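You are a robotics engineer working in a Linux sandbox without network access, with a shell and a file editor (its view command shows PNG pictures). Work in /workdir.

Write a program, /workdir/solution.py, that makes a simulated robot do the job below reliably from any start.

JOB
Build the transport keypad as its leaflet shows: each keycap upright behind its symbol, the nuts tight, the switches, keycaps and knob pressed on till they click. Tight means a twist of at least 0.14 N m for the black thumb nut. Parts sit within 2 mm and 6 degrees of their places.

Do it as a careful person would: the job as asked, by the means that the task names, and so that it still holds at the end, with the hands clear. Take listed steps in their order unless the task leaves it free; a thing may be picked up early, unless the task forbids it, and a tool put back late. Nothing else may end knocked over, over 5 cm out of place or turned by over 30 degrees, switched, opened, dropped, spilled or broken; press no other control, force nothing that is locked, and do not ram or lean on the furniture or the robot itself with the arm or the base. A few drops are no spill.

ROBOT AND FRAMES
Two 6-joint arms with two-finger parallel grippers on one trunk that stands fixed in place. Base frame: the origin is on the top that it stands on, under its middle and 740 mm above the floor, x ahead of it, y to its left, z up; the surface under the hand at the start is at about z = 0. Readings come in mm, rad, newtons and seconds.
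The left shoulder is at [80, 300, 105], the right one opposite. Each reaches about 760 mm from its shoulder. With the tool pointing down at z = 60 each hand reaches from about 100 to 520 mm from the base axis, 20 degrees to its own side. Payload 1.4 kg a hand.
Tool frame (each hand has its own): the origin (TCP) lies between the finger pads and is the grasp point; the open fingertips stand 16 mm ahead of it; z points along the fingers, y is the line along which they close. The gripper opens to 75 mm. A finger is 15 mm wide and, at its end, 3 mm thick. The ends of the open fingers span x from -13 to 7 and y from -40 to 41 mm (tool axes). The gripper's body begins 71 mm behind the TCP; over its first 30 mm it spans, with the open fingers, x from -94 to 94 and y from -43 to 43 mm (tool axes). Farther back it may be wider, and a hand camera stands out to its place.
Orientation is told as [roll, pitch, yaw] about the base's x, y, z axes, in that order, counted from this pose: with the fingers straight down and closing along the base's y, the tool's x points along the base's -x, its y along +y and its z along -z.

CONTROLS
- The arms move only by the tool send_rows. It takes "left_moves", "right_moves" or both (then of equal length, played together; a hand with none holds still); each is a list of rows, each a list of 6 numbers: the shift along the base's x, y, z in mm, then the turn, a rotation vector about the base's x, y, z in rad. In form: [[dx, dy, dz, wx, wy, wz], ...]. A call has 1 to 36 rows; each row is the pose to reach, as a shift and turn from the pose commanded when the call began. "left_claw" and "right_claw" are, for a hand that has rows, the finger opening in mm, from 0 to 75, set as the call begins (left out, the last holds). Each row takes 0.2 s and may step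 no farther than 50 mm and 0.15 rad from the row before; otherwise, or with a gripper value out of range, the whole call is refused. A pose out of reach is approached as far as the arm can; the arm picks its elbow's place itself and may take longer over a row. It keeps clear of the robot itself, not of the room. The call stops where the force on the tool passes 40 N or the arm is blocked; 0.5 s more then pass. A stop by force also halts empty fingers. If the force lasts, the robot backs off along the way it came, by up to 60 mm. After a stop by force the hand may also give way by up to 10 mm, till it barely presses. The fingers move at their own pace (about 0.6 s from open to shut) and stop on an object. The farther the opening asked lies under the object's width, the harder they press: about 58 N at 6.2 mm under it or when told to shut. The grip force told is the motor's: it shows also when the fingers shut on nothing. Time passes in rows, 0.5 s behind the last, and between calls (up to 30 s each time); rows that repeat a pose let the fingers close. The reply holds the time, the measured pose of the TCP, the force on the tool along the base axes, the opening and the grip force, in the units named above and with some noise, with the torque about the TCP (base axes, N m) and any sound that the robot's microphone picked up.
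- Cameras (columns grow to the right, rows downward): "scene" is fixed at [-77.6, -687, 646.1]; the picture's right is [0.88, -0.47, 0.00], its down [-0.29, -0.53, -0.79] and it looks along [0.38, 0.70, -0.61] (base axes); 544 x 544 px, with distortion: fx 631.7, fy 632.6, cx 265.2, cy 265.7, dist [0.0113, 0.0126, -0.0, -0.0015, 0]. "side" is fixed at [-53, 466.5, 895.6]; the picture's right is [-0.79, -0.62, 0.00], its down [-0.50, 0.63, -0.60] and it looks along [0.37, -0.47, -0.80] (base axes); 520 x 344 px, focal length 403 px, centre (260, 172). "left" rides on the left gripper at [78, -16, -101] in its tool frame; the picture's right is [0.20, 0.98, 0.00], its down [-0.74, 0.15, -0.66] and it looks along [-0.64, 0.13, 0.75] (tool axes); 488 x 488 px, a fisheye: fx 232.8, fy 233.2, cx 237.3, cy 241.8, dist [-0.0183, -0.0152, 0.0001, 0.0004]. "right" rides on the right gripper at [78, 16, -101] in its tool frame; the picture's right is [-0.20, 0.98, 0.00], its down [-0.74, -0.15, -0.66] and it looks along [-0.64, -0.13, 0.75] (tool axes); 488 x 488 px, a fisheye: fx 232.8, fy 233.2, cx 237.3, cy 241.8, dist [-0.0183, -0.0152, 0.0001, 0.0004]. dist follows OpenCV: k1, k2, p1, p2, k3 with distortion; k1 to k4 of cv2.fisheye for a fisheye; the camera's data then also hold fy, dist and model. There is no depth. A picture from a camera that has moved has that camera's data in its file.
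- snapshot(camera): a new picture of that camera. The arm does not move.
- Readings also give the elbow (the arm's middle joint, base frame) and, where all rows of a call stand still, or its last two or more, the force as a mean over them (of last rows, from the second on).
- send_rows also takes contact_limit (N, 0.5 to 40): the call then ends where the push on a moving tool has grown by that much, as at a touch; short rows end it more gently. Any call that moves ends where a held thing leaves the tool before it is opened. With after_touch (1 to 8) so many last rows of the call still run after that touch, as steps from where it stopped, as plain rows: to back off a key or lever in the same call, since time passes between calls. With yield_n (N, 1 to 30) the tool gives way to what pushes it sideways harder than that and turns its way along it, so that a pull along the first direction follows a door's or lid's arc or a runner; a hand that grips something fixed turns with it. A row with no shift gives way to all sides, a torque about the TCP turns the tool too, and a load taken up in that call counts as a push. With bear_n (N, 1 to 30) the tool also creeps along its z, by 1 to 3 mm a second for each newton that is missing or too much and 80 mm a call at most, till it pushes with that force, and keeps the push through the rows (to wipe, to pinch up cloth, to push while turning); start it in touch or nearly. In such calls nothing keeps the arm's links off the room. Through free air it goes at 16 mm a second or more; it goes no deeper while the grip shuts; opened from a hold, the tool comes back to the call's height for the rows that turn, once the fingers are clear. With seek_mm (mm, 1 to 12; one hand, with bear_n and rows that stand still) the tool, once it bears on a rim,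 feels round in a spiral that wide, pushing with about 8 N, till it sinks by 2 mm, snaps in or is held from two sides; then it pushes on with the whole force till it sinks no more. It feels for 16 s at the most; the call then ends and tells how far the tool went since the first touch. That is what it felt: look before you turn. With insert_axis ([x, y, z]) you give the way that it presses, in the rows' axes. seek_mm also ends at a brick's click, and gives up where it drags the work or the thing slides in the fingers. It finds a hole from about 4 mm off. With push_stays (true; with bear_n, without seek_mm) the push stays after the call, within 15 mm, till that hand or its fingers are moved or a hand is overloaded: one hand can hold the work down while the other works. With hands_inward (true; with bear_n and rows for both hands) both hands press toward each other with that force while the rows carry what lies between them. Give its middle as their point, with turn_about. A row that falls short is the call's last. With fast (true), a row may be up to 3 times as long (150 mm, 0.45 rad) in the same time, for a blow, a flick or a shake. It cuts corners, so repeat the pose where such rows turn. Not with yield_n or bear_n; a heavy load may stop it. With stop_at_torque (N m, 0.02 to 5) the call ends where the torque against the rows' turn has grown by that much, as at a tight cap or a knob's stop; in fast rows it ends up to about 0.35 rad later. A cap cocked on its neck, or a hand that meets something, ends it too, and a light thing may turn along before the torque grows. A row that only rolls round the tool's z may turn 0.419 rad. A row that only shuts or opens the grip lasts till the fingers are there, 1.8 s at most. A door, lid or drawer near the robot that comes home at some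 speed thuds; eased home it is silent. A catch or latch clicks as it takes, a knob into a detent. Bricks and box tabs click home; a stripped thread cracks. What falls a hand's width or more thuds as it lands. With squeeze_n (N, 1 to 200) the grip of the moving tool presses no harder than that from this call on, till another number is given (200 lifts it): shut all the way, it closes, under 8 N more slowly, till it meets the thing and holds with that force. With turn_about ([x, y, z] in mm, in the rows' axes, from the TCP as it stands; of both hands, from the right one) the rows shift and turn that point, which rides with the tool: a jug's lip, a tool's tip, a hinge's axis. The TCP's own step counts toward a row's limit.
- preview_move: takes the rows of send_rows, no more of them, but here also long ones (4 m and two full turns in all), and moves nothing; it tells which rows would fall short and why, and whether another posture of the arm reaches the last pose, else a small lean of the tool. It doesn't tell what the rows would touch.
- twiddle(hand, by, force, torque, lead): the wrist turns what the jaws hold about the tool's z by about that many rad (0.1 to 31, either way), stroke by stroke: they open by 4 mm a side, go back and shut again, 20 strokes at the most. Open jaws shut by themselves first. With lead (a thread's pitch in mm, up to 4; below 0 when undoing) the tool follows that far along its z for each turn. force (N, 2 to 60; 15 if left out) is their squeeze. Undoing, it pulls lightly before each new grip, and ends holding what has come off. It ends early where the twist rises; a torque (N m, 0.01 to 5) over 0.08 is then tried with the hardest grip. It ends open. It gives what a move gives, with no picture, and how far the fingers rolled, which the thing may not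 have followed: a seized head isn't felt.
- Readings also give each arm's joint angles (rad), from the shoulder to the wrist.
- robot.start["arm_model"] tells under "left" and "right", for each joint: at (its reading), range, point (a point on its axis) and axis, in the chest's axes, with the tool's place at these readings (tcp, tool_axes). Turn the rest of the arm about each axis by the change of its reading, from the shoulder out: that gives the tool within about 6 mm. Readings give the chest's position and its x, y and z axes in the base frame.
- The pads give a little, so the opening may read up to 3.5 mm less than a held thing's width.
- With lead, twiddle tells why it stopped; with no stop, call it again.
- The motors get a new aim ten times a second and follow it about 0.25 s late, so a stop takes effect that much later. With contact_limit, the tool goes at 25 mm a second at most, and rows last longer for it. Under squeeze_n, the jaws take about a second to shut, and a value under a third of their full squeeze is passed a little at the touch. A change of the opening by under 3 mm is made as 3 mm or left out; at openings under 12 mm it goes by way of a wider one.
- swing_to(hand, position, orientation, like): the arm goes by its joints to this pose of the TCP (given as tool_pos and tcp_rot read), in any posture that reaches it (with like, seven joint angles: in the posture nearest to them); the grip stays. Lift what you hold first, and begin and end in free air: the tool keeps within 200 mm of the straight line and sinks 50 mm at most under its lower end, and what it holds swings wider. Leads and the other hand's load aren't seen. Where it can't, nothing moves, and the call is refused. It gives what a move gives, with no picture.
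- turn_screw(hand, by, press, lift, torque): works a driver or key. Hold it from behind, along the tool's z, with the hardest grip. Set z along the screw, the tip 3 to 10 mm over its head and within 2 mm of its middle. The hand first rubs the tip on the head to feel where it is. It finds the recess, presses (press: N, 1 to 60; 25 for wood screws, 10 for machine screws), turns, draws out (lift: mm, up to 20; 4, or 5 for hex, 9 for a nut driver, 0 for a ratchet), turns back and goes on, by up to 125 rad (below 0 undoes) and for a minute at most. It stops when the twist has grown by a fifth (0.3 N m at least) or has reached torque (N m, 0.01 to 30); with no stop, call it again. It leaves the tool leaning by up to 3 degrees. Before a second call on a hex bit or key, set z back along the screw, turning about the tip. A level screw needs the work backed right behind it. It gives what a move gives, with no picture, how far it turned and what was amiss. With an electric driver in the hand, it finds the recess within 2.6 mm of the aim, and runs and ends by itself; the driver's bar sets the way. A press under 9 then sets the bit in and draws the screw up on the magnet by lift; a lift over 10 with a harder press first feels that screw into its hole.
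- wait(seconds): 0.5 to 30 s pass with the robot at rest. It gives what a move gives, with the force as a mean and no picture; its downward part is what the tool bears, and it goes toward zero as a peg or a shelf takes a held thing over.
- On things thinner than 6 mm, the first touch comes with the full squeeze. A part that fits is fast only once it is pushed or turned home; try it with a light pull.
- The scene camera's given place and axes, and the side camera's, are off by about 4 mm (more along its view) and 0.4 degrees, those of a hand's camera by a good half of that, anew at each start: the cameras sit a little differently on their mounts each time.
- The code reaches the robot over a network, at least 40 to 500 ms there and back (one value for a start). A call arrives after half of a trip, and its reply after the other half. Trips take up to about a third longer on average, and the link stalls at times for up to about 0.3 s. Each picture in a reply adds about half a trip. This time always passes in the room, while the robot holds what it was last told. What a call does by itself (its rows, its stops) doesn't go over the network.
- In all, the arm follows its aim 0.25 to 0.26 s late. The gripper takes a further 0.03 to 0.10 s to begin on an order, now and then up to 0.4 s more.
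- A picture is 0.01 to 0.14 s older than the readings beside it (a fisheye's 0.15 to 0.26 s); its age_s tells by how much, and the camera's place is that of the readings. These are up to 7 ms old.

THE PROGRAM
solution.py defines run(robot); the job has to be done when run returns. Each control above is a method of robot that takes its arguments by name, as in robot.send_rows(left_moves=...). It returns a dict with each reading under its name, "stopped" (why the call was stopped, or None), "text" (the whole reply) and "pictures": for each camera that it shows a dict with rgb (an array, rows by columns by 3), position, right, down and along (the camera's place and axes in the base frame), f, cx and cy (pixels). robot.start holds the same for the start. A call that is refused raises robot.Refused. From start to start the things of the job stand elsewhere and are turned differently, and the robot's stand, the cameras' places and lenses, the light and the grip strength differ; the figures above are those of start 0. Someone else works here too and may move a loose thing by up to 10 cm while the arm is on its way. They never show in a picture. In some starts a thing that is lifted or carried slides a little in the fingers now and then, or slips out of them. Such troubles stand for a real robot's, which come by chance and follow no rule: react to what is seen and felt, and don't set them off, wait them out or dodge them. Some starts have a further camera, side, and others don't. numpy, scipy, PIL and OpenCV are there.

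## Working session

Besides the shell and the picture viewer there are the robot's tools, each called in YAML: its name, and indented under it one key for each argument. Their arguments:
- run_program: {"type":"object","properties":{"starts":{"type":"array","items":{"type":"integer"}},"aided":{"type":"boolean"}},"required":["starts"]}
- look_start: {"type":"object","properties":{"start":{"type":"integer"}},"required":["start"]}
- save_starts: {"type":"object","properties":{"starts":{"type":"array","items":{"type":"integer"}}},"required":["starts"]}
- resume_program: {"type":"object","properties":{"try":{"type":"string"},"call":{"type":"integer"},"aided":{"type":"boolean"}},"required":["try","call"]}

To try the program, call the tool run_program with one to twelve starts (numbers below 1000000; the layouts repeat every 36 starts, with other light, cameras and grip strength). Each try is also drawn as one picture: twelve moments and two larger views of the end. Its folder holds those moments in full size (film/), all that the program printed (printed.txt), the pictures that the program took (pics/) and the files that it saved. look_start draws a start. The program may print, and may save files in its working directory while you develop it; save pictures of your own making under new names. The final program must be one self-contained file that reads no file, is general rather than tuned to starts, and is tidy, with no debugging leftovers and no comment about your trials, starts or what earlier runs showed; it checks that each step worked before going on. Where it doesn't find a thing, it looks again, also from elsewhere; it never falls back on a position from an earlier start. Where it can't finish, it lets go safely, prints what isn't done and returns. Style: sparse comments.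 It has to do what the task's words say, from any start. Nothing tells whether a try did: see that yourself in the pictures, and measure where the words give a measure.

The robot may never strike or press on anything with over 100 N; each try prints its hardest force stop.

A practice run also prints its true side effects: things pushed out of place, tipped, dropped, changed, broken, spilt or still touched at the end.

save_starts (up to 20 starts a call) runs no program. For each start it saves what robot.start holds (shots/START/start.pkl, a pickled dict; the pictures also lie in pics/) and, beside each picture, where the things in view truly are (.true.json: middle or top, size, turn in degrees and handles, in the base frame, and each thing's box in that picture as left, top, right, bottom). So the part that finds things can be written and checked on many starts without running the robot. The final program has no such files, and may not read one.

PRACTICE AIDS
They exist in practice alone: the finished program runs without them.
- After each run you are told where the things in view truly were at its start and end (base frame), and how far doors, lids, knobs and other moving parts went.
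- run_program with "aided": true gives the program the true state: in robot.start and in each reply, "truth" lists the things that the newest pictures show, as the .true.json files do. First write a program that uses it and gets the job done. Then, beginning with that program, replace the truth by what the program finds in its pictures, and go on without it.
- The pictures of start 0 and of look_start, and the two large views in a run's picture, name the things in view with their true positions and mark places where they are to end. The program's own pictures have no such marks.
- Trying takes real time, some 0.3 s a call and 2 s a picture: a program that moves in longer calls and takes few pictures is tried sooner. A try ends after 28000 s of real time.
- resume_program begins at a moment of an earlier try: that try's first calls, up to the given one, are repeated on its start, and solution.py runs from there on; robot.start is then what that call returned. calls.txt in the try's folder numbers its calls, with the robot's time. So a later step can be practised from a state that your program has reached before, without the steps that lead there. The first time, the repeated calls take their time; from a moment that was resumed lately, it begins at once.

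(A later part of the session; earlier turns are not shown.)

run_program:
  starts: [259,264,267,258,260,273,279,285,276,278,252,255]

```text
start 259: the program ran to its end; ended at 1031 s after 478 calls; force stops 0; side effects: none; picture: runs/018_start259/film.png
truly, at the start (base frame, mm): keypad base middle [359.0, 35.0, 20.0], turned -8.0 degrees; circuit board middle [338.0, 379.0, 26.0], turned -88.0 degrees; switch plate middle [377.0, 372.0, 19.0], turned -87.0 degrees; black thumb nut middle [404.0, -161.0, 15.0], turned 146.0 degrees; black thumb nut middle [410.0, -207.0, 15.0], turned 176.0 degrees; key switch middle [284.0, 451.0, 16.0], turned -87.0 degrees; key switch middle [288.0, 395.0, 16.0], turned -87.0 degrees; key switch middle [291.0, 339.0, 16.0], turned -87.0 degrees; key switch middle [294.0, 284.0, 16.0], turned -87.0 degrees; key switch middle [226.0, 420.0, 16.0], turned -87.0 degrees; key switch middle [229.0, 364.0, 16.0], turned -87.0 degrees; key switch middle [250.0, 324.0, 16.0], turned 62.0 degrees; grey keycap middle [247.0, -170.0, 13.0], turned -94.0 degrees; blue keycap middle [315.0, -203.0, 13.0], turned -94.0 degrees; green keycap middle [240.0, -282.0, 13.0], turned -94.0 degrees; white keycap middle [308.0, -314.0, 13.0], turned -94.0 degrees
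truly, at the end (base frame, mm): keypad base middle [171.0, -29.0, 20.0], turned -127.0 degrees; circuit board middle [170.0, -29.0, 30.0], turned -127.0 degrees; switch plate middle [171.0, -29.0, 27.0], turned -127.0 degrees; black thumb nut middle [103.0, -121.0, 35.0], turned 70.0 degrees; black thumb nut middle [240.0, 63.0, 35.0], turned 53.0 degrees; key switch middle [288.0, 395.0, 16.0], turned -87.0 degrees; key switch middle [291.0, 339.0, 16.0], turned -87.0 degrees; key switch middle [294.0, 284.0, 16.0], turned -87.0 degrees; key switch middle [226.0, 420.0, 16.0], turned -87.0 degrees; key switch middle [229.0, 364.0, 16.0], turned -87.0 degrees; key switch middle [250.0, 324.0, 16.0], turned 62.0 degrees; grey keycap middle [247.0, -170.0, 13.0], turned -94.0 degrees; blue keycap middle [315.0, -203.0, 13.0], turned -94.0 degrees; green keycap middle [240.0, -282.0, 13.0], turned -94.0 degrees; white keycap middle [308.0, -314.0, 13.0], turned -94.0 degrees; red keycap middle [319.0, -147.0, 13.0], turned -94.0 degrees
STUCK the nut does not get tight

start 264: the program ran to its end; ended at 1039 s after 575 calls; force stops 0; side effects: none; picture: runs/018_start264/film.png
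truly, at the start (base frame, mm): keypad base middle [290.0, 132.0, 20.0], turned -154.0 degrees; circuit board middle [466.0, 629.0, 23.0], turned 50.0 degrees; switch plate middle [378.0, 516.0, 19.0], turned -94.0 degrees; black thumb nut middle [421.0, -33.0, 15.0], turned -180.0 degrees; black thumb nut middle [421.0, -93.0, 15.0], turned 180.0 degrees; key switch middle [296.0, 606.0, 16.0], turned -94.0 degrees; key switch middle [305.0, 531.0, 16.0], turned -51.0 degrees; key switch middle [289.0, 494.0, 16.0], turned -94.0 degrees; key switch middle [285.0, 438.0, 16.0], turned -94.0 degrees; key switch middle [234.0, 582.0, 16.0], turned -94.0 degrees; key switch middle [246.0, 540.0, 16.0], turned 63.0 degrees; key switch middle [227.0, 470.0, 16.0], turned -94.0 degrees; grey keycap middle [256.0, -67.0, 13.0], turned -90.0 degrees; blue keycap middle [326.0, -95.0, 13.0], turned -90.0 degrees; green keycap middle [256.0, -179.0, 13.0], turned -90.0 degrees; white keycap middle [326.0, -207.0, 13.0], turned -90.0 degrees
truly, at the end (base frame, mm): keypad base middle [245.0, 59.0, 20.0], turned 10.0 degrees; circuit board middle [245.0, 59.0, 30.0], turned 10.0 degrees; switch plate middle [245.0, 60.0, 27.0], turned 10.0 degrees; black thumb nut middle [132.0, 38.0, 35.0], turned 128.0 degrees; black thumb nut middle [421.0, -93.0, 15.0], turned -180.0 degrees; key switch middle [296.0, 606.0, 16.0], turned -94.0 degrees; key switch middle [305.0, 531.0, 16.0], turned -51.0 degrees; key switch middle [285.0, 438.0, 16.0], turned -94.0 degrees; key switch middle [234.0, 582.0, 16.0], turned -94.0 degrees; key switch middle [246.0, 540.0, 16.0], turned 63.0 degrees; key switch middle [227.0, 470.0, 16.0], turned -94.0 degrees; grey keycap middle [256.0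, -68.0, 13.0], turned -90.0 degrees; blue keycap middle [326.0, -96.0, 13.0], turned -90.0 degrees; green keycap middle [256.0, -180.0, 13.0], turned -90.0 degrees; white keycap middle [326.0, -208.0, 13.0], turned -90.0 degrees; red keycap middle [326.0, -40.0, 13.0], turned -90.0 degrees
STUCK the nut does not get tight

start 267: the program ran to its end; ended at 957 s after 469 calls; force stops 0; side effects: none; picture: runs/018_start267/film.png
truly, at the start (base frame, mm): keypad base middle [304.0, 130.0, 20.0], turned -157.0 degrees; circuit board middle [401.0, 593.0, 29.0], turned 86.0 degrees; switch plate middle [371.0, 501.0, 19.0], turned -94.0 degrees; black thumb nut middle [421.0, -33.0, 15.0], turned 180.0 degrees; black thumb nut middle [421.0, -93.0, 15.0], turned 180.0 degrees; key switch middle [289.0, 591.0, 16.0], turned -94.0 degrees; key switch middle [297.0, 551.0, 16.0], turned -133.0 degrees; key switch middle [299.0, 468.0, 16.0], turned -59.0 degrees; key switch middle [285.0, 434.0, 16.0], turned 65.0 degrees; key switch middle [227.0, 566.0, 16.0], turned -94.0 degrees; key switch middle [223.0, 511.0, 16.0], turned -94.0 degrees; key switch middle [218.0, 436.0, 16.0], turned 125.0 degrees; grey keycap middle [256.0, -67.0, 13.0], turned -90.0 degrees; blue keycap middle [326.0, -95.0, 13.0], turned -90.0 degrees; green keycap middle [256.0, -179.0, 13.0], turned -90.0 degrees; white keycap middle [326.0, -207.0, 13.0], turned -90.0 degrees
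truly, at the end (base frame, mm): keypad base middle [239.0, 104.0, 20.0], turned -140.0 degrees; circuit board middle [238.0, 105.0, 30.0], turned -140.0 degrees; switch plate middle [238.0, 104.0, 27.0], turned -140.0 degrees; black thumb nut middle [151.0, 30.0, 35.0], turned -53.0 degrees; black thumb nut middle [421.0, -93.0, 15.0], turned -180.0 degrees; key switch middle [238.0, 598.0, 16.0], turned -92.0 degrees; key switch middle [297.0, 551.0, 16.0], turned -133.0 degrees; key switch middle [299.0, 468.0, 16.0], turned -59.0 degrees; key switch middle [285.0, 434.0, 16.0], turned 65.0 degrees; key switch middle [227.0, 566.0, 16.0], turned -94.0 degrees; key switch middle [223.0, 511.0, 16.0], turned -94.0 degrees; key switch middle [218.0, 436.0, 16.0], turned 125.0 degrees; grey keycap middle [256.0, -67.0, 13.0], turned -90.0 degrees; blue keycap middle [326.0, -95.0, 13.0], turned -90.0 degrees; green keycap middle [256.0, -179.0, 13.0], turned -90.0 degrees; white keycap middle [326.0, -207.0, 13.0], turned -90.0 degrees
STUCK the nut does not get tight

start 258: the program ran to its end; ended at 705 s after 348 calls; force stops 0; side effects: none; picture: runs/018_start258/film.png
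truly, at the start (base frame, mm): keypad base middle [241.0, -171.0, 20.0], turned -46.0 degrees; circuit board middle [451.0, 203.0, 25.0], turned 179.0 degrees; switch plate middle [328.0, 117.0, 19.0], turned -90.0 degrees; black thumb nut middle [365.0, -377.0, 15.0], turned -117.0 degrees; black thumb nut middle [367.0, -429.0, 15.0], turned 176.0 degrees; key switch middle [241.0, 201.0, 16.0], turned -90.0 degrees; key switch middle [233.0, 130.0, 16.0], turned -134.0 degrees; key switch middle [241.0, 89.0, 16.0], turned -90.0 degrees; key switch middle [241.0, 33.0, 16.0], turned -90.0 degrees; key switch middle [181.0, 173.0, 16.0], turned -90.0 degrees; key switch middle [181.0, 117.0, 16.0], turned -90.0 degrees; key switch middle [164.0, 49.0, 16.0], turned 88.0 degrees; grey keycap middle [192.0, -409.0, 13.0], turned 101.0 degrees; blue keycap middle [272.0, -425.0, 13.0], turned -94.0 degrees; green keycap middle [197.0, -504.0, 13.0], turned -94.0 degrees; white keycap middle [265.0, -536.0, 13.0], turned -94.0 degrees
truly, at the end (base frame, mm): keypad base middle [201.0, -89.0, 20.0], turned 13.0 degrees; circuit board middle [200.0, -89.0, 30.0], turned 13.0 degrees; switch plate middle [201.0, -89.0, 27.0], turned 13.0 degrees; black thumb nut middle [313.0, -63.0, 35.0], turned -68.0 degrees; black thumb nut middle [367.0, -429.0, 15.0], turned 176.0 degrees; key switch middle [241.0, 201.0, 16.0], turned -90.0 degrees; key switch middle [233.0, 130.0, 16.0], turned -134.0 degrees; key switch middle [241.0, 89.0, 16.0], turned -90.0 degrees; key switch middle [241.0, 33.0, 16.0], turned -90.0 degrees; key switch middle [181.0, 173.0, 16.0], turned -90.0 degrees; key switch middle [181.0, 117.0, 16.0], turned -90.0 degrees; key switch middle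 [164.0, 49.0, 16.0], turned 88.0 degrees; grey keycap middle [192.0, -409.0, 13.0], turned 101.0 degrees; blue keycap middle [272.0, -425.0, 13.0], turned -94.0 degrees; green keycap middle [197.0, -504.0, 13.0], turned -94.0 degrees; white keycap middle [265.0, -536.0, 13.0], turned -94.0 degrees
STUCK the nut does not get tight

start 260: the program ran to its end; ended at 848 s after 469 calls; force stops 0; side effects: none; picture: runs/018_start260/film.png
truly, at the start (base frame, mm): keypad base middle [304.0, -189.0, 20.0], turned -12.0 degrees; circuit board middle [509.0, 225.0, 20.0], turned -136.0 degrees; switch plate middle [377.0, 185.0, 19.0], turned -86.0 degrees; black thumb nut middle [411.0, -330.0, 15.0], turned 176.0 degrees; black thumb nut middle [407.0, -390.0, 15.0], turned 176.0 degrees; key switch middle [284.0, 263.0, 16.0], turned -86.0 degrees; key switch middle [288.0, 207.0, 16.0], turned -86.0 degrees; key switch middle [292.0, 151.0, 16.0], turned -86.0 degrees; key switch middle [296.0, 95.0, 16.0], turned -86.0 degrees; key switch middle [226.0, 231.0, 16.0], turned -86.0 degrees; key switch middle [240.0, 183.0, 16.0], turned -164.0 degrees; key switch middle [234.0, 119.0, 16.0], turned -86.0 degrees; grey keycap middle [244.0, -353.0, 13.0], turned -94.0 degrees; blue keycap middle [312.0, -386.0, 13.0], turned -94.0 degrees; green keycap middle [228.0, -463.0, 13.0], turned -170.0 degrees; white keycap middle [316.0, -516.0, 13.0], turned -118.0 degrees
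truly, at the end (base frame, mm): keypad base middle [265.0, -73.0, 20.0], turned -149.0 degrees; circuit board middle [266.0, -73.0, 30.0], turned -149.0 degrees; switch plate middle [265.0, -73.0, 27.0], turned -150.0 degrees; black thumb nut middle [166.0, -132.0, 35.0], turned 94.0 degrees; black thumb nut middle [407.0, -390.0, 15.0], turned 176.0 degrees; key switch middle [288.0, 207.0, 16.0], turned -86.0 degrees; key switch middle [273.0, 174.0, 16.0], turned -84.0 degrees; key switch middle [296.0, 95.0, 16.0], turned -86.0 degrees; key switch middle [240.0, 183.0, 16.0], turned -164.0 degrees; key switch middle [234.0, 119.0, 16.0], turned -86.0 degrees; grey keycap middle [244.0, -353.0, 13.0], turned -94.0 degrees; blue keycap middle [312.0, -386.0, 13.0], turned -94.0 degrees; green keycap middle [228.0, -463.0, 13.0], turned -170.0 degrees; white keycap middle [316.0, -516.0, 13.0], turned -118.0 degrees; red keycap middle [316.0, -330.0, 13.0], turned -94.0 degrees; yellow keycap middle [240.0, -409.0, 13.0], turned -94.0 degrees
STUCK the nut does not get tight

start 273: the program ran to its end; ended at 726 s after 362 calls; force stops 0; side effects: none; picture: runs/018_start273/film.png
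truly, at the start (base frame, mm): keypad base middle [285.0, -177.0, 20.0], turned -166.0 degrees; circuit board middle [423.0, 174.0, 26.0], turned -135.0 degrees; switch plate middle [325.0, 134.0, 19.0], turned -87.0 degrees; black thumb nut middle [340.0, -363.0, 15.0], turned -19.0 degrees; black thumb nut middle [361.0, -432.0, 15.0], turned -178.0 degrees; key switch middle [234.0, 214.0, 16.0], turned -87.0 degrees; key switch middle [236.0, 158.0, 16.0], turned -87.0 degrees; key switch middle [239.0, 102.0, 16.0], turned -87.0 degrees; key switch middle [234.0, 30.0, 16.0], turned 95.0 degrees; key switch middle [175.0, 184.0, 16.0], turned -87.0 degrees; key switch middle [177.0, 128.0, 16.0], turned -87.0 degrees; key switch middle [180.0, 72.0, 16.0], turned -87.0 degrees; grey keycap middle [195.0, -411.0, 13.0], turned -88.0 degrees; blue keycap middle [266.0, -437.0, 13.0], turned -88.0 degrees; green keycap middle [199.0, -523.0, 13.0], turned -88.0 degrees; white keycap middle [279.0, -532.0, 13.0], turned -81.0 degrees
truly, at the end (base frame, mm): keypad base middle [200.0, -90.0, 20.0], turned 16.0 degrees; circuit board middle [200.0, -90.0, 30.0], turned 16.0 degrees; switch plate middle [200.0, -90.0, 27.0], turned 16.0 degrees; black thumb nut middle [340.0, -363.0, 15.0], turned -19.0 degrees; black thumb nut middle [89.0, -122.0, 35.0], turned -88.0 degrees; key switch middle [234.0, 214.0, 16.0], turned -87.0 degrees; key switch middle [236.0, 158.0, 16.0], turned -87.0 degrees; key switch middle [239.0, 102.0, 16.0], turned -87.0 degrees; key switch middle [234.0, 30.0, 16.0], turned 95.0 degrees; key switch middle [175.0, 184.0, 16.0], turned -87.0 degrees; key switch middle [177.0, 128.0, 16.0], turned -87.0 degrees; key switch middle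 [180.0, 72.0, 16.0], turned -87.0 degrees; grey keycap middle [195.0, -411.0, 13.0], turned -88.0 degrees; blue keycap middle [266.0, -437.0, 13.0], turned -88.0 degrees; green keycap middle [199.0, -523.0, 13.0], turned -88.0 degrees; white keycap middle [279.0, -532.0, 13.0], turned -81.0 degrees
STUCK the nut does not get tight

start 279: the program ran to its end; ended at 889 s after 344 calls; force stops 0; side effects: none; picture: runs/018_start279/film.png
truly, at the start (base frame, mm): keypad base middle [324.0, -175.0, 20.0], turned 176.0 degrees; circuit board middle [415.0, 216.0, 29.0], turned 113.0 degrees; switch plate middle [380.0, 162.0, 19.0], turned -88.0 degrees; black thumb nut middle [395.0, -304.0, 15.0], turned -173.0 degrees; black thumb nut middle [402.0, -363.0, 15.0], turned -173.0 degrees; key switch middle [278.0, 243.0, 16.0], turned 178.0 degrees; key switch middle [291.0, 172.0, 16.0], turned 128.0 degrees; key switch middle [293.0, 131.0, 16.0], turned -88.0 degrees; key switch middle [296.0, 75.0, 16.0], turned -88.0 degrees; key switch middle [230.0, 212.0, 16.0], turned -88.0 degrees; key switch middle [232.0, 156.0, 16.0], turned -88.0 degrees; key switch middle [234.0, 100.0, 16.0], turned -88.0 degrees; grey keycap middle [235.0, -356.0, 13.0], turned -83.0 degrees; blue keycap middle [299.0, -373.0, 13.0], turned -53.0 degrees; green keycap middle [263.0, -462.0, 13.0], turned -25.0 degrees; white keycap middle [320.0, -487.0, 13.0], turned -83.0 degrees
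truly, at the end (base frame, mm): keypad base middle [209.0, -74.0, 20.0], turned 21.0 degrees; circuit board middle [209.0, -74.0, 30.0], turned 21.0 degrees; switch plate middle [209.0, -74.0, 27.0], turned 21.0 degrees; black thumb nut middle [316.0, -33.0, 35.0], turned 49.0 degrees; black thumb nut middle [402.0, -363.0, 15.0], turned -174.0 degrees; key switch middle [278.0, 243.0, 16.0], turned 178.0 degrees; key switch middle [291.0, 172.0, 16.0], turned 128.0 degrees; key switch middle [293.0, 131.0, 16.0], turned -88.0 degrees; key switch middle [296.0, 75.0, 16.0], turned -88.0 degrees; key switch middle [230.0, 212.0, 16.0], turned -88.0 degrees; key switch middle [232.0, 156.0, 16.0], turned -88.0 degrees; key switch middle [234.0, 100.0, 16.0], turned -88.0 degrees; grey keycap middle [235.0, -356.0, 13.0], turned -84.0 degrees; blue keycap middle [299.0, -373.0, 13.0], turned -53.0 degrees; green keycap middle [263.0, -462.0, 13.0], turned -25.0 degrees; white keycap middle [320.0, -487.0, 13.0], turned -84.0 degrees
STUCK the nut does not get tight

start 285: the program ran to its end; ended at 1235 s after 561 calls; force stops 0; side effects: none; picture: runs/018_start285/film.png
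truly, at the start (base frame, mm): keypad base middle [258.0, -149.0, 20.0], turned 174.0 degrees; circuit board middle [503.0, 213.0, 25.0], turned -48.0 degrees; switch plate middle [379.0, 167.0, 19.0], turned -90.0 degrees; black thumb nut middle [402.0, -302.0, 15.0], turned 7.0 degrees; black thumb nut middle [415.0, -365.0, 15.0], turned 178.0 degrees; key switch middle [304.0, 241.0, 16.0], turned -136.0 degrees; key switch middle [291.0, 195.0, 16.0], turned -90.0 degrees; key switch middle [291.0, 139.0, 16.0], turned -90.0 degrees; key switch middle [291.0, 83.0, 16.0], turned -90.0 degrees; key switch middle [230.0, 203.0, 16.0], turned 56.0 degrees; key switch middle [245.0, 163.0, 16.0], turned 73.0 degrees; key switch middle [231.0, 111.0, 16.0], turned -90.0 degrees; grey keycap middle [232.0, -315.0, 13.0], turned -60.0 degrees; blue keycap middle [323.0, -354.0, 13.0], turned -6.0 degrees; green keycap middle [247.0, -445.0, 13.0], turned -92.0 degrees; white keycap middle [316.0, -476.0, 13.0], turned -92.0 degrees
truly, at the end (base frame, mm): keypad base middle [241.0, -76.0, 20.0], turned 22.0 degrees; circuit board middle [241.0, -76.0, 30.0], turned 22.0 degrees; switch plate middle [241.0, -76.0, 27.0], turned 22.0 degrees; black thumb nut middle [347.0, -34.0, 35.0], turned 54.0 degrees; black thumb nut middle [134.0, -119.0, 35.0], turned -58.0 degrees; key switch middle [304.0, 241.0, 16.0], turned -136.0 degrees; key switch middle [291.0, 195.0, 16.0], turned -90.0 degrees; key switch middle [291.0, 139.0, 16.0], turned -90.0 degrees; key switch middle [291.0, 83.0, 16.0], turned -90.0 degrees; key switch middle [230.0, 203.0, 16.0], turned 56.0 degrees; key switch middle [245.0, 163.0, 16.0], turned 73.0 degrees; key switch middle [231.0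, 111.0, 16.0], turned -90.0 degrees; grey keycap middle [232.0, -315.0, 13.0], turned -60.0 degrees; blue keycap middle [323.0, -354.0, 13.0], turned -6.0 degrees; green keycap middle [247.0, -445.0, 13.0], turned -92.0 degrees; white keycap middle [316.0, -476.0, 13.0], turned -92.0 degrees
STUCK the nut does not get tight

start 276: the program ran to its end; ended at 812 s after 371 calls; force stops 0; side effects: none; picture: runs/018_start276/film.png
truly, at the start (base frame, mm): keypad base middle [287.0, 50.0, 20.0], turned -22.0 degrees; circuit board middle [511.0, 434.0, 24.0], turned -45.0 degrees; switch plate middle [380.0, 389.0, 19.0], turned -90.0 degrees; black thumb nut middle [423.0, -123.0, 15.0], turned 180.0 degrees; black thumb nut middle [423.0, -183.0, 15.0], turned 180.0 degrees; key switch middle [293.0, 473.0, 16.0], turned -90.0 degrees; key switch middle [289.0, 405.0, 16.0], turned -175.0 degrees; key switch middle [292.0, 361.0, 16.0], turned -90.0 degrees; key switch middle [292.0, 305.0, 16.0], turned -90.0 degrees; key switch middle [233.0, 446.0, 16.0], turned -90.0 degrees; key switch middle [232.0, 390.0, 16.0], turned -90.0 degrees; key switch middle [236.0, 324.0, 16.0], turned 23.0 degrees; grey keycap middle [258.0, -157.0, 13.0], turned -90.0 degrees; blue keycap middle [328.0, -185.0, 13.0], turned -90.0 degrees; green keycap middle [274.0, -273.0, 13.0], turned -117.0 degrees; white keycap middle [328.0, -297.0, 13.0], turned -90.0 degrees
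truly, at the end (base frame, mm): keypad base middle [250.0, 30.0, 20.0], turned -30.0 degrees; circuit board middle [250.0, 31.0, 30.0], turned -30.0 degrees; switch plate middle [250.0, 31.0, 27.0], turned -30.0 degrees; black thumb nut middle [350.0, -27.0, 35.0], turned 40.0 degrees; black thumb nut middle [423.0, -183.0, 15.0], turned 180.0 degrees; key switch middle [293.0, 473.0, 16.0], turned -90.0 degrees; key switch middle [289.0, 405.0, 16.0], turned -175.0 degrees; key switch middle [292.0, 361.0, 16.0], turned -90.0 degrees; key switch middle [292.0, 305.0, 16.0], turned -90.0 degrees; key switch middle [233.0, 446.0, 16.0], turned -90.0 degrees; key switch middle [232.0, 390.0, 16.0], turned -90.0 degrees; key switch middle [236.0, 324.0, 16.0], turned 23.0 degrees; grey keycap middle [258.0, -157.0, 13.0], turned -90.0 degrees; blue keycap middle [328.0, -185.0, 13.0], turned -90.0 degrees; green keycap middle [274.0, -273.0, 13.0], turned -117.0 degrees; white keycap middle [328.0, -297.0, 13.0], turned -90.0 degrees
STUCK the nut does not get tight

start 278: the program ran to its end; ended at 883 s after 438 calls; force stops 0; side effects: none; picture: runs/018_start278/film.png
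truly, at the start (base frame, mm): keypad base middle [364.0, 35.0, 20.0], turned -176.0 degrees; circuit board middle [504.0, 418.0, 25.0], turned 8.0 degrees; switch plate middle [379.0, 338.0, 19.0], turned -94.0 degrees; black thumb nut middle [399.0, -120.0, 15.0], turned 178.0 degrees; black thumb nut middle [397.0, -180.0, 15.0], turned 178.0 degrees; key switch middle [310.0, 442.0, 16.0], turned 29.0 degrees; key switch middle [292.0, 371.0, 16.0], turned -93.0 degrees; key switch middle [289.0, 315.0, 16.0], turned -93.0 degrees; key switch middle [282.0, 274.0, 16.0], turned 0.0 degrees; key switch middle [234.0, 402.0, 16.0], turned -93.0 degrees; key switch middle [231.0, 346.0, 16.0], turned -93.0 degrees; key switch middle [228.0, 290.0, 16.0], turned -93.0 degrees; grey keycap middle [233.0, -148.0, 13.0], turned -92.0 degrees; blue keycap middle [302.0, -178.0, 13.0], turned -92.0 degrees; green keycap middle [240.0, -245.0, 13.0], turned -104.0 degrees; white keycap middle [294.0, -270.0, 13.0], turned -92.0 degrees
truly, at the end (base frame, mm): keypad base middle [155.0, -15.0, 20.0], turned -122.0 degrees; circuit board middle [155.0, -15.0, 30.0], turned -122.0 degrees; switch plate middle [155.0, -14.0, 27.0], turned -122.0 degrees; black thumb nut middle [94.0, -113.0, 35.0], turned 74.0 degrees; black thumb nut middle [348.0, -264.0, 15.0], turned 171.0 degrees; key switch middle [311.0, 614.0, 16.0], turned 46.0 degrees; key switch middle [316.0, 542.0, 16.0], turned -75.0 degrees; key switch middle [330.0, 488.0, 16.0], turned -76.0 degrees; key switch middle [288.0, 415.0, 16.0], turned 16.0 degrees; key switch middle [250.0, 554.0, 16.0], turned -75.0 degrees; key switch middle [265.0, 499.0, 16.0], turned -75.0 degrees; key switch middle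 [279.0, 445.0, 16.0], turned -75.0 degrees; grey keycap middle [190.0, -211.0, 13.0], turned -99.0 degrees; blue keycap middle [254.0, -249.0, 13.0], turned -99.0 degrees; green keycap middle [184.0, -308.0, 13.0], turned -111.0 degrees; white keycap middle [235.0, -340.0, 13.0], turned -99.0 degrees
STUCK the nut does not get tight

start 252: the program ran to its end; ended at 887 s after 361 calls; force stops 0; side effects: none; picture: runs/018_start252/film.png
truly, at the start (base frame, mm): keypad base middle [314.0, -1.0, 20.0], turned 154.0 degrees; circuit board middle [488.0, 269.0, 21.0], turned 162.0 degrees; switch plate middle [379.0, 267.0, 19.0], turned -90.0 degrees; black thumb nut middle [437.0, -205.0, 15.0], turned 101.0 degrees; black thumb nut middle [436.0, -249.0, 15.0], turned 99.0 degrees; key switch middle [291.0, 351.0, 16.0], turned -90.0 degrees; key switch middle [291.0, 295.0, 16.0], turned -90.0 degrees; key switch middle [291.0, 239.0, 16.0], turned -90.0 degrees; key switch middle [291.0, 183.0, 16.0], turned -90.0 degrees; key switch middle [231.0, 323.0, 16.0], turned -90.0 degrees; key switch middle [242.0, 282.0, 16.0], turned 165.0 degrees; key switch middle [231.0, 211.0, 16.0], turned -90.0 degrees; grey keycap middle [252.0, -225.0, 13.0], turned -94.0 degrees; blue keycap middle [320.0, -257.0, 13.0], turned -94.0 degrees; green keycap middle [252.0, -343.0, 13.0], turned -21.0 degrees; white keycap middle [312.0, -369.0, 13.0], turned -94.0 degrees
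truly, at the end (base frame, mm): keypad base middle [221.0, -45.0, 20.0], turned 32.0 degrees; circuit board middle [221.0, -45.0, 30.0], turned 32.0 degrees; switch plate middle [220.0, -45.0, 27.0], turned 32.0 degrees; black thumb nut middle [409.0, -229.0, 15.0], turned 101.0 degrees; black thumb nut middle [123.0, -106.0, 35.0], turned -5.0 degrees; key switch middle [289.0, 351.0, 16.0], turned -91.0 degrees; key switch middle [288.0, 295.0, 16.0], turned -91.0 degrees; key switch middle [287.0, 239.0, 16.0], turned -91.0 degrees; key switch middle [287.0, 183.0, 16.0], turned -91.0 degrees; key switch middle [229.0, 324.0, 16.0], turned -91.0 degrees; key switch middle [239.0, 283.0, 16.0], turned 164.0 degrees; key switch middle [227.0, 212.0, 16.0], turned -91.0 degrees; grey keycap middle [225.0, -247.0, 13.0], turned -94.0 degrees; blue keycap middle [292.0, -280.0, 13.0], turned -94.0 degrees; green keycap middle [224.0, -365.0, 13.0], turned -21.0 degrees; white keycap middle [284.0, -392.0, 13.0], turned -94.0 degrees
STUCK the nut does not get tight

start 255: the program ran to its end; ended at 732 s after 349 calls; force stops 0; side effects: none; picture: runs/018_start255/film.png
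truly, at the start (base frame, mm): keypad base middle [318.0, 105.0, 20.0], turned -170.0 degrees; circuit board middle [450.0, 441.0, 26.0], turned -133.0 degrees; switch plate middle [385.0, 346.0, 19.0], turned -90.0 degrees; black thumb nut middle [407.0, -132.0, 15.0], turned -178.0 degrees; black thumb nut middle [421.0, -192.0, 15.0], turned 178.0 degrees; key switch middle [316.0, 411.0, 16.0], turned -28.0 degrees; key switch middle [296.0, 358.0, 16.0], turned -60.0 degrees; key switch middle [297.0, 318.0, 16.0], turned -91.0 degrees; key switch middle [296.0, 262.0, 16.0], turned -91.0 degrees; key switch middle [238.0, 403.0, 16.0], turned -91.0 degrees; key switch middle [250.0, 365.0, 16.0], turned 34.0 degrees; key switch middle [245.0, 311.0, 16.0], turned 145.0 degrees; grey keycap middle [257.0, -160.0, 13.0], turned -92.0 degrees; blue keycap middle [315.0, -202.0, 13.0], turned -140.0 degrees; green keycap middle [244.0, -286.0, 13.0], turned 142.0 degrees; white keycap middle [322.0, -303.0, 13.0], turned -92.0 degrees
truly, at the end (base frame, mm): keypad base middle [233.0, 29.0, 20.0], turned 150.0 degrees; circuit board middle [233.0, 29.0, 30.0], turned 150.0 degrees; switch plate middle [234.0, 30.0, 27.0], turned 150.0 degrees; black thumb nut middle [407.0, -133.0, 15.0], turned -178.0 degrees; black thumb nut middle [333.0, -28.0, 35.0], turned 147.0 degrees; key switch middle [316.0, 411.0, 16.0], turned -28.0 degrees; key switch middle [297.0, 318.0, 16.0], turned -91.0 degrees; key switch middle [296.0, 262.0, 16.0], turned -91.0 degrees; key switch middle [238.0, 403.0, 16.0], turned -91.0 degrees; key switch middle [250.0, 365.0, 16.0], turned 34.0 degrees; grey keycap middle [257.0, -161.0, 13.0], turned -92.0 degrees; blue keycap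 middle [315.0, -203.0, 13.0], turned -140.0 degrees; green keycap middle [244.0, -286.0, 13.0], turned 142.0 degrees; white keycap middle [322.0, -303.0, 13.0], turned -92.0 degrees; red keycap middle [327.0, -135.0, 13.0], turned -92.0 degrees; yellow keycap middle [255.0, -217.0, 13.0], turned -92.0 degrees
STUCK the nut does not get tight
```

```bash
cd /workdir; ls runs | tail -15; wc -l src/*.py; cat src/i_job.py
```

```text
017_start226
017_start227
017_start236
018_start252
018_start255
018_start258
018_start259
018_start260
018_start264
018_start267
018_start273
018_start276
018_start278
018_start279
018_start285
  103 src/a_geo.py
    4 src/a_zdev.py
   41 src/b_kin.py
  235 src/c_cam.py
   85 src/d_parts.py
  159 src/e_map.py
  155 src/f_arm.py
  205 src/g_see.py
  208 src/h_plan.py
  340 src/i_job.py
 1535 total

# ---------------------------------------------------------------- the job

class Job(Bench):
    def __init__(self, robot):
        super().__init__(robot)
        self.working = None

    def park(self, arm):
        self.travel(arm, from_stance(arm.name, np.array([0, 260, 190, 0, 0, 0])))

    def travel(self, arm, goal, **options):
        if self.working not in (None, arm):
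            self.park(self.working)
        self.working = arm
        path = self.route(arm, goal)
        if not arm.send(path + path[-1:] * 2, **options):
            raise Setback('the way was blocked')
        arm.trim()

    def visit(self, point, roll=0., arms=None):
        """A near view of a point."""
        (cost, goal), arm = min(((self.vantage(arm, np.asarray(point, float), roll), arm) for arm in arms or self.arms),
                                key=lambda o: o[0][0] - 0.5 * (o[1] is self.working))
        if np.isinf(cost):
            raise Setback('no view of the place')
        self.travel(arm, goal, claw=75)
        return View(arm, self.things)

    def look(self, arm, *wanted):
        """Measure the wanted things along with the nearest large one."""
        view = View(arm, self.things)
        others = [t for t in (*self.trays, self.base) if t.T is not None and t not in wanted]
        others.sort(key=lambda t: norm((t.pose - arm.pose)[:2, 3]))
        if not any(t.large and t is not arm.held for t in wanted):
            view.see(others[0])
        return view, [view.see(t) for t in wanted]

    def scan(self, view, parts):
        """Check what is known in a view, and look for those of parts that are missing."""
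        for thing in self.things:
            if thing.known and thing.large and view.covers(thing):
                view.see(thing)
        for part in parts:
            if part.T is None and part.large:
                view.find_large(part, *LARGE[part.kind])
            elif part.T is not None and not part.parent and view.covers(part):
                view.confirm(part)
        if any(part.T is None and not part.large for part in parts):
            view.find_small(self.small, parts, self.ground)

    def survey(self):
        for arm, tray in zip(self.arms, self.trays):
            View(arm, self.things, Picture(arm.reply['pictures'][arm.name])).fit_fingers()
            side = np.sign(FEET[arm.name][1])
            for swing in (max(side * arm.q[0], 0.15), -0.3, -0.95):
                arm.move(from_stance(arm.name, np.array([side * swing, 260, 210, 0, 0, 0])), hold=2)
                view = View(arm, self.things)
                arm.cast = colour_cast(view.pic)
                if tray.T is None:
                    view.find_large(tray, TRAY_TOP, LYING, 0.7)
                self.scan(view, [self.base] * (tray.T is not None))
            arm.move(from_stance(arm.name, np.array([0, 260, 190, 0, 0, 0])))
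        if any(tray.T is None for tray in self.trays):
            raise Stuck('the trays are not to be seen')
        kits = [self.board, self.plate, *self.switches], [*self.nuts, *self.caps, self.knob]
        for arm, tray, kit in list(zip(self.arms, self.trays, kits))[::-1]:
            for x, y, roll in ((60, 55, 0), (60, -55, -0.6), (-70, -50, -0.9), (-70, 50, 0.9)):
                self.scan(self.visit(apply(tray.T, (x, y, TRAY_TOP)), roll, [arm]), kit)
        for part in (self.board, self.base):
            for x, roll in ((-40, 0.5), (40, -0.5)):
                if part.T is not None:
                    self.scan(self.visit(apply(part.T, (x, 0, 10)), roll), [part, self.plate])

    def find(self, part):
        """Search round where a part was last, then all over the work place."""
        points = [apply(t.T, (x, y, TRAY_TOP)) for t in self.trays for x in (-80, 70) for y in (-75, 75)]
        middle = np.mean(points, 0)
        points += [middle + (x, y, 0) for x in (-130, 0, 110) for y in (-70, 70)]
        near = part.last if part.last is not None else self.trays[part not in self.switches and not part.large].T[:3, 3]
        points.sort(key=lambda p: norm(p - near))
        points = [near + (x, y, 0) for x, y in ((0, 0), (70, 0), (-60, 0), (0, 90), (0, -90))] + points
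        for k, point in enumerate(points):
            with contextlib.suppress(Setback):
                self.scan(self.visit((*point[:2], 12), 0.6 * (k % 3 - 1)), [p for p in (self.base, *self.parts) if not p.done])
            if part.T is not None:
                return
        raise Stuck(f'the {part.kind} is not to be found')

    def pick(self, arm, part, grip):
        width, planned = part.widths[grip[1]], part.pose
        self.travel(arm, up(planned @ part.grips[grip], RISE), claw=width + SPARE)
        view, _ = self.look(arm)
        if not view.confirm(part):
            raise Setback(f'the {part.kind} is not where it was')
        change = untwist(inv(planned) @ part.pose)
        if norm(change[:3]) > 8 or norm(change[3:]) > 0.15:
            raise Setback(f'the {part.kind} lies otherwise than thought')
        arm.move(up(part.pose @ part.grips[grip], 8), step=10, hold=2)
        self.look(arm, part)
        goal = part.pose @ part.grips[grip]
        self.probe(arm, part, grip)
        arm.settle(goal, 1.2 if part.large else 0.8, 0.7 if part.large else 0.5, tries=8)
        across, high = arm.miss(goal)
        if across > 3 or high > 2.5:
            raise Setback('something is in the way of the fingers')
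        arm.stay(6, claw=0, squeeze_n=part.squeeze)
        note('grip', part.kind, arm.width - width, untwist(inv(goal) @ arm.pose))
        if not -3.5 < arm.width - width < 0.9:
            arm.stay(3, claw=width + SPARE)
            raise Setback(f'the {part.kind} is not held right')
        part.origin = part.pose
        arm.hold(part, inv(part.grips[grip] @ twist(untwist(inv(goal) @ arm.pose) * (1, 0, 1, 0, 1, 0))))
        if part.large:
            arm.move(up(goal, RISE), step=10)
            arm.settle(up(goal, RISE), 5, 2.5)

    def probe(self, arm, part, grip):
        pass

    def release(self, arm, T, spread, parent=None, play=NUDGED):
        """Let go of the held part, now at T on parent, and back off to see it."""
        part = arm.held
        arm.steer(arm.pose)
        arm.held, arm.clicked = None, False
        part.put(T, spread, parent, play)
        arm.stay(4, claw=min(arm.width + SPARE, 75))
        arm.move(up(arm.pose, RISE), step=15, hold=2)

    def set_down(self, arm, place):
        part, arm.clicked = arm.held, False
        self.travel(arm, up(place, 20) @ inv(part.T))
        self.look(arm, part)
        if abs(arm.lower(place @ inv(part.T), 5, 2)) > 6:
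            raise Setback('the place is not free')
        self.release(arm, place, np.array(LARGE[part.kind][1] if part.large else LYING) / 3)
        if not self.look(arm, part)[1][0]:
            part.lose()
            raise Setback(f'the {part.kind} did not stay')

    def put_back(self):
        for arm in self.arms:
            if arm.held:
                self.set_down(arm, arm.held.origin)

    def move_to(self, part, place):
        cost, arm, grip = self.best_grip(part, self.placing, place) if place is not None else (np.inf, None, None)
        if np.isinf(cost):
            raise Setback(f'no way to move the {part.kind}')
        self.pick(arm, part, grip)
        self.set_down(arm, place)

    def set_base(self, base):
        """Put the base where both hands reach it."""
        for part in (self.board, self.plate):
            if part.T is None:
                with contextlib.suppress(Stuck):
                    self.find(part)
        self.move_to(base, self.base_place())

    def fetch(self, part):
        """Take a part in a grip that suits its seat, by way of a stopover if need be; gives the hand."""
        for _ in range(3):
            cost, arm, grip = self.best_grip(part, self.seating, self.base.pose)
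            if np.isfinite(cost):
                self.pick(arm, part, grip)
                return arm, part.spins[self.seating(arm, part, self.base.pose)[:, grip[1]].argmin()] @ inv(part.spins[grip[0]])
            if part is self.board:
                self.set_base(self.base)
            else:
                self.move_to(part, None if part.large else self.stopover(part))
        raise Setback(f'no hand can bring the {part.kind}')

    def check_base(self, arm, *wanted):
        """Measure the base and things on or over it."""
        self.base.loosen(SHOVED)
        view, seen = self.look(arm, *dict.fromkeys([self.base, *wanted]))
        if not seen[0]:
            self.base.lose()
            raise Setback('the base is not where it was')
        return seen[-1]

    def aim_up(self, arm, part, seat):
        """Bring the held part over its seat, measuring both; gives the tool's pose with the part seated."""
        for _ in range(3):
            self.travel(arm, up(part.home.pose @ seat @ inv(part.T), part.hover))
            part.loosen(part.play / 20)
            self.check_base(arm, part.home, part)
            goal = part.home.pose @ seat @ inv(part.T)
            if arm.miss(goal)[0] < 4:
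                break
        return goal

    def insert(self, arm, part, seat):
        """Feel for the seat, each time where it is likeliest after the misses so far."""
        steps = np.linspace(-2.4, 2.4, 17)
        shifts = np.stack(np.meshgrid(steps, steps), -1).reshape(-1, 2)
        odds, arm.clicked = (1 + ((shifts / (0.9, 0.6)) ** 2).sum(1)) ** -1.5, False
        for attempt in range(9):
            if attempt % 3 == 0:
                goal = self.aim_up(arm, part, seat)
            height = arm.lower(goal @ at(*shifts[odds.argmax()]), part.entry + 2.5, 0.8 if part.large else 0.5, 115 * part.large)
            tried = (inv(goal) @ arm.pose)[:2, 3]
            note('lowered', part.kind, height, tried, shifts[odds.argmax()], arm.clicked)
            if (arm.clicked or height < part.sunk) and (not part.forces or arm.push(part.forces)):
                note('in', part.kind, attempt, untwist(inv(goal) @ arm.pose))
                return arm.miss(goal)[1]
            odds *= 1 - 0.8 * np.exp(-(norm(shifts - tried) / 0.8) ** 4)
            arm.steer(up(arm.pose, 4))
        raise Setback(f'the {part.kind} does not go on')

    def fit_on(self, part):
        arm, spin = self.fetch(part)
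        seat = part.seat @ spin
        height = self.insert(arm, part, seat)
        if part.kind == 'nut':
            self.release(arm, up(seat, height), (.2, .2, 1.5, .005, .005, .001), part.home, (0, 0, 1, 0, 0, 0))
        else:
            spread = (.4, .4, .2, .002, .002, .003) if part.large else (.2, .2, 1, .005, .005, .02)
            self.release(arm, seat, spread, part.home, np.array(spread) / 3)
        if part is self.plate:
            part.shape = plate_shape((55, 52, 35))
        seen = self.check_base(arm, part.home, part)
        note('seated', part.kind, seen, untwist(inv(seat) @ part.T))
        if not seen and not part.forces:
            part.lose()
            raise Setback(f'the {part.kind} is not on its seat')

    def screw(self, nut):
        """Run a nut down its stud stroke by stroke, till it lies on the plate and takes the twist."""
        arm = min(self.arms, key=lambda a: self.seating(a, nut, self.base.pose).min() - 0.3 * (a is self.working))
        tool = lambda yaw, z=0.: down(*apply(nut.pose, (0, 0, nut.grips[0, 0, 2, 3] + z)), yaw)
        yaws = np.arctan2(*(nut.pose[:3, 3] - FEET[arm.name])[1::-1]) + np.arange(-16, 17) * 0.135
        runs = ndimage.label(np.isfinite(self.strain(arm, tool(yaws), RISE)))[0]
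        if not runs.any():
            raise Stuck('the nut is out of reach')
        yaws = yaws[runs == np.bincount(runs)[1:].argmax() + 1][::-1]
        self.travel(arm, tool(yaws[0], RISE), claw=nut.widths[0] + SPARE)
        squeeze = 14
        for _ in range(int(24 * np.pi / (np.ptp(yaws) + 0.1)) + 5):
            self.check_base(arm, self.plate, nut)
            arm.settle(tool(yaws[0]), 1, 1.2)
            arm.stay(5, claw=0, squeeze_n=squeeze)
            if abs(arm.width - nut.widths[0]) > 2:
                arm.stay(3, claw=nut.widths[0] + SPARE)
                raise Setback('the nut is not held right')
            arm.steer(tool(yaws[0], -3))
            stroke = [arm.as_read(tool(yaw, -3)) for yaw in yaws]
            done = arm.send(stroke, stop_at_torque=0.2)
            now = abs(np.array([yaw_of(inv(T) @ arm.read) for T in stroke])).argmin()
            if not done:
                arm.send([arm.as_read(tool(yaws[now] - more, -3)) for more in (.02, .04, .06, .08, .08, .08)])
            torque, height = arm.reply[arm.name + '_ft_torque'][2], nut.T[2, 3] - PLATE_TOP
            note('stroke', done, now, len(yaws), 'h', height, arm.miss(tool(0))[1], 'T', torque, untwist(self.base.pose))
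            arm.steer(arm.pose)
            arm.stay(3, claw=nut.widths[0] + SPARE)
            self.base.loosen(NUDGED)
            nut.loosen((0, 0, .5, 0, 0, 0))
            if torque > 0.19 and height < 2:
                arm.move(up(arm.pose, RISE), step=15, hold=2)
                self.check_base(arm, self.plate, nut)
                note('tight', nut.T[2, 3] - PLATE_TOP)
                return
            squeeze = min(squeeze + 2 * (height < 0.3), 30)
            arm.send([arm.as_read(tool(yaw)) for yaw in (*yaws[now::-2], yaws[0], yaws[0])], fast=True)
        raise Stuck('the nut does not get tight')

    def persist(self, step, part):
        """Try a step again and again, finding anew what has gone."""
        for _ in range(8):
            try:
                self.put_back()
                for thing in (self.base, part):
                    if thing.T is None:
                        self.find(thing)
                return step(part)
            except Setback as trouble:
                print(f'{trouble}; trying again')
                with contextlib.suppress(Setback):
                    self.working.steer(up(self.working.pose, 15))
        raise Stuck(f'the {part.kind} could not be fitted')

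    def mount(self, part):
        if part.parent is not part.home:
            self.fit_on(part)
        if part.kind == 'nut':
            self.screw(part)
        part.done = True

    def effort(self, part):
        return self.best_grip(part, self.seating, self.base.pose)[0] if part.T is not None else np.inf

    def inspect(self):
        """The parts that can't be seen at their seats."""
        doubtful = [*self.nuts, *self.caps, self.knob]
        for x, roll in ((-70, 0.6), (70, -0.6), (-90, -0.6), (90, 0.6), (0, 0)):
            if doubtful:
                with contextlib.suppress(Setback):
                    view = self.visit(apply(self.base.T, (x, 0, STUD_TOP)), roll)
                    view.see(self.base)
                    view.see(self.plate)
                    doubtful = [p for p in doubtful if not (view.covers(p) and view.see(p) and view.unlike(p, p.pose) < 0.5)]
                    note('doubtful', [p.kind for p in doubtful])
        return doubtful

    def assemble(self):
        for group in ([self.board], [self.plate], self.nuts, self.switches, self.caps, [self.knob]):
            while any(not part.done for part in group):
                self.persist(self.mount, min((part for part in group if not part.done), key=self.effort))

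    def build(self):
        self.survey()
        self.persist(self.set_base, self.base)
        self.assemble()
        for part in self.inspect():
            part.lose()
            part.done = False
        self.assemble()

    def leave(self):
        """Let go of what is held, low over where it came from, and take the hands away."""
        with contextlib.suppress(Setback):
            self.put_back()
        for arm in self.arms:
            with contextlib.suppress(Setback):
                if arm.held:
                    self.release(arm, arm.held.pose, LYING)
                if arm is self.working:
                    self.park(arm)


def run(robot):
    job = Job(robot)
    try:
        job.build()
    except (Stuck, Setback, robot.Refused) as trouble:
        print(f'Stopped: {trouble}. Not done:', ', '.join(part.kind for part in job.parts if not part.done))
    else:
        print('The keypad is built.')
    job.leave()
```

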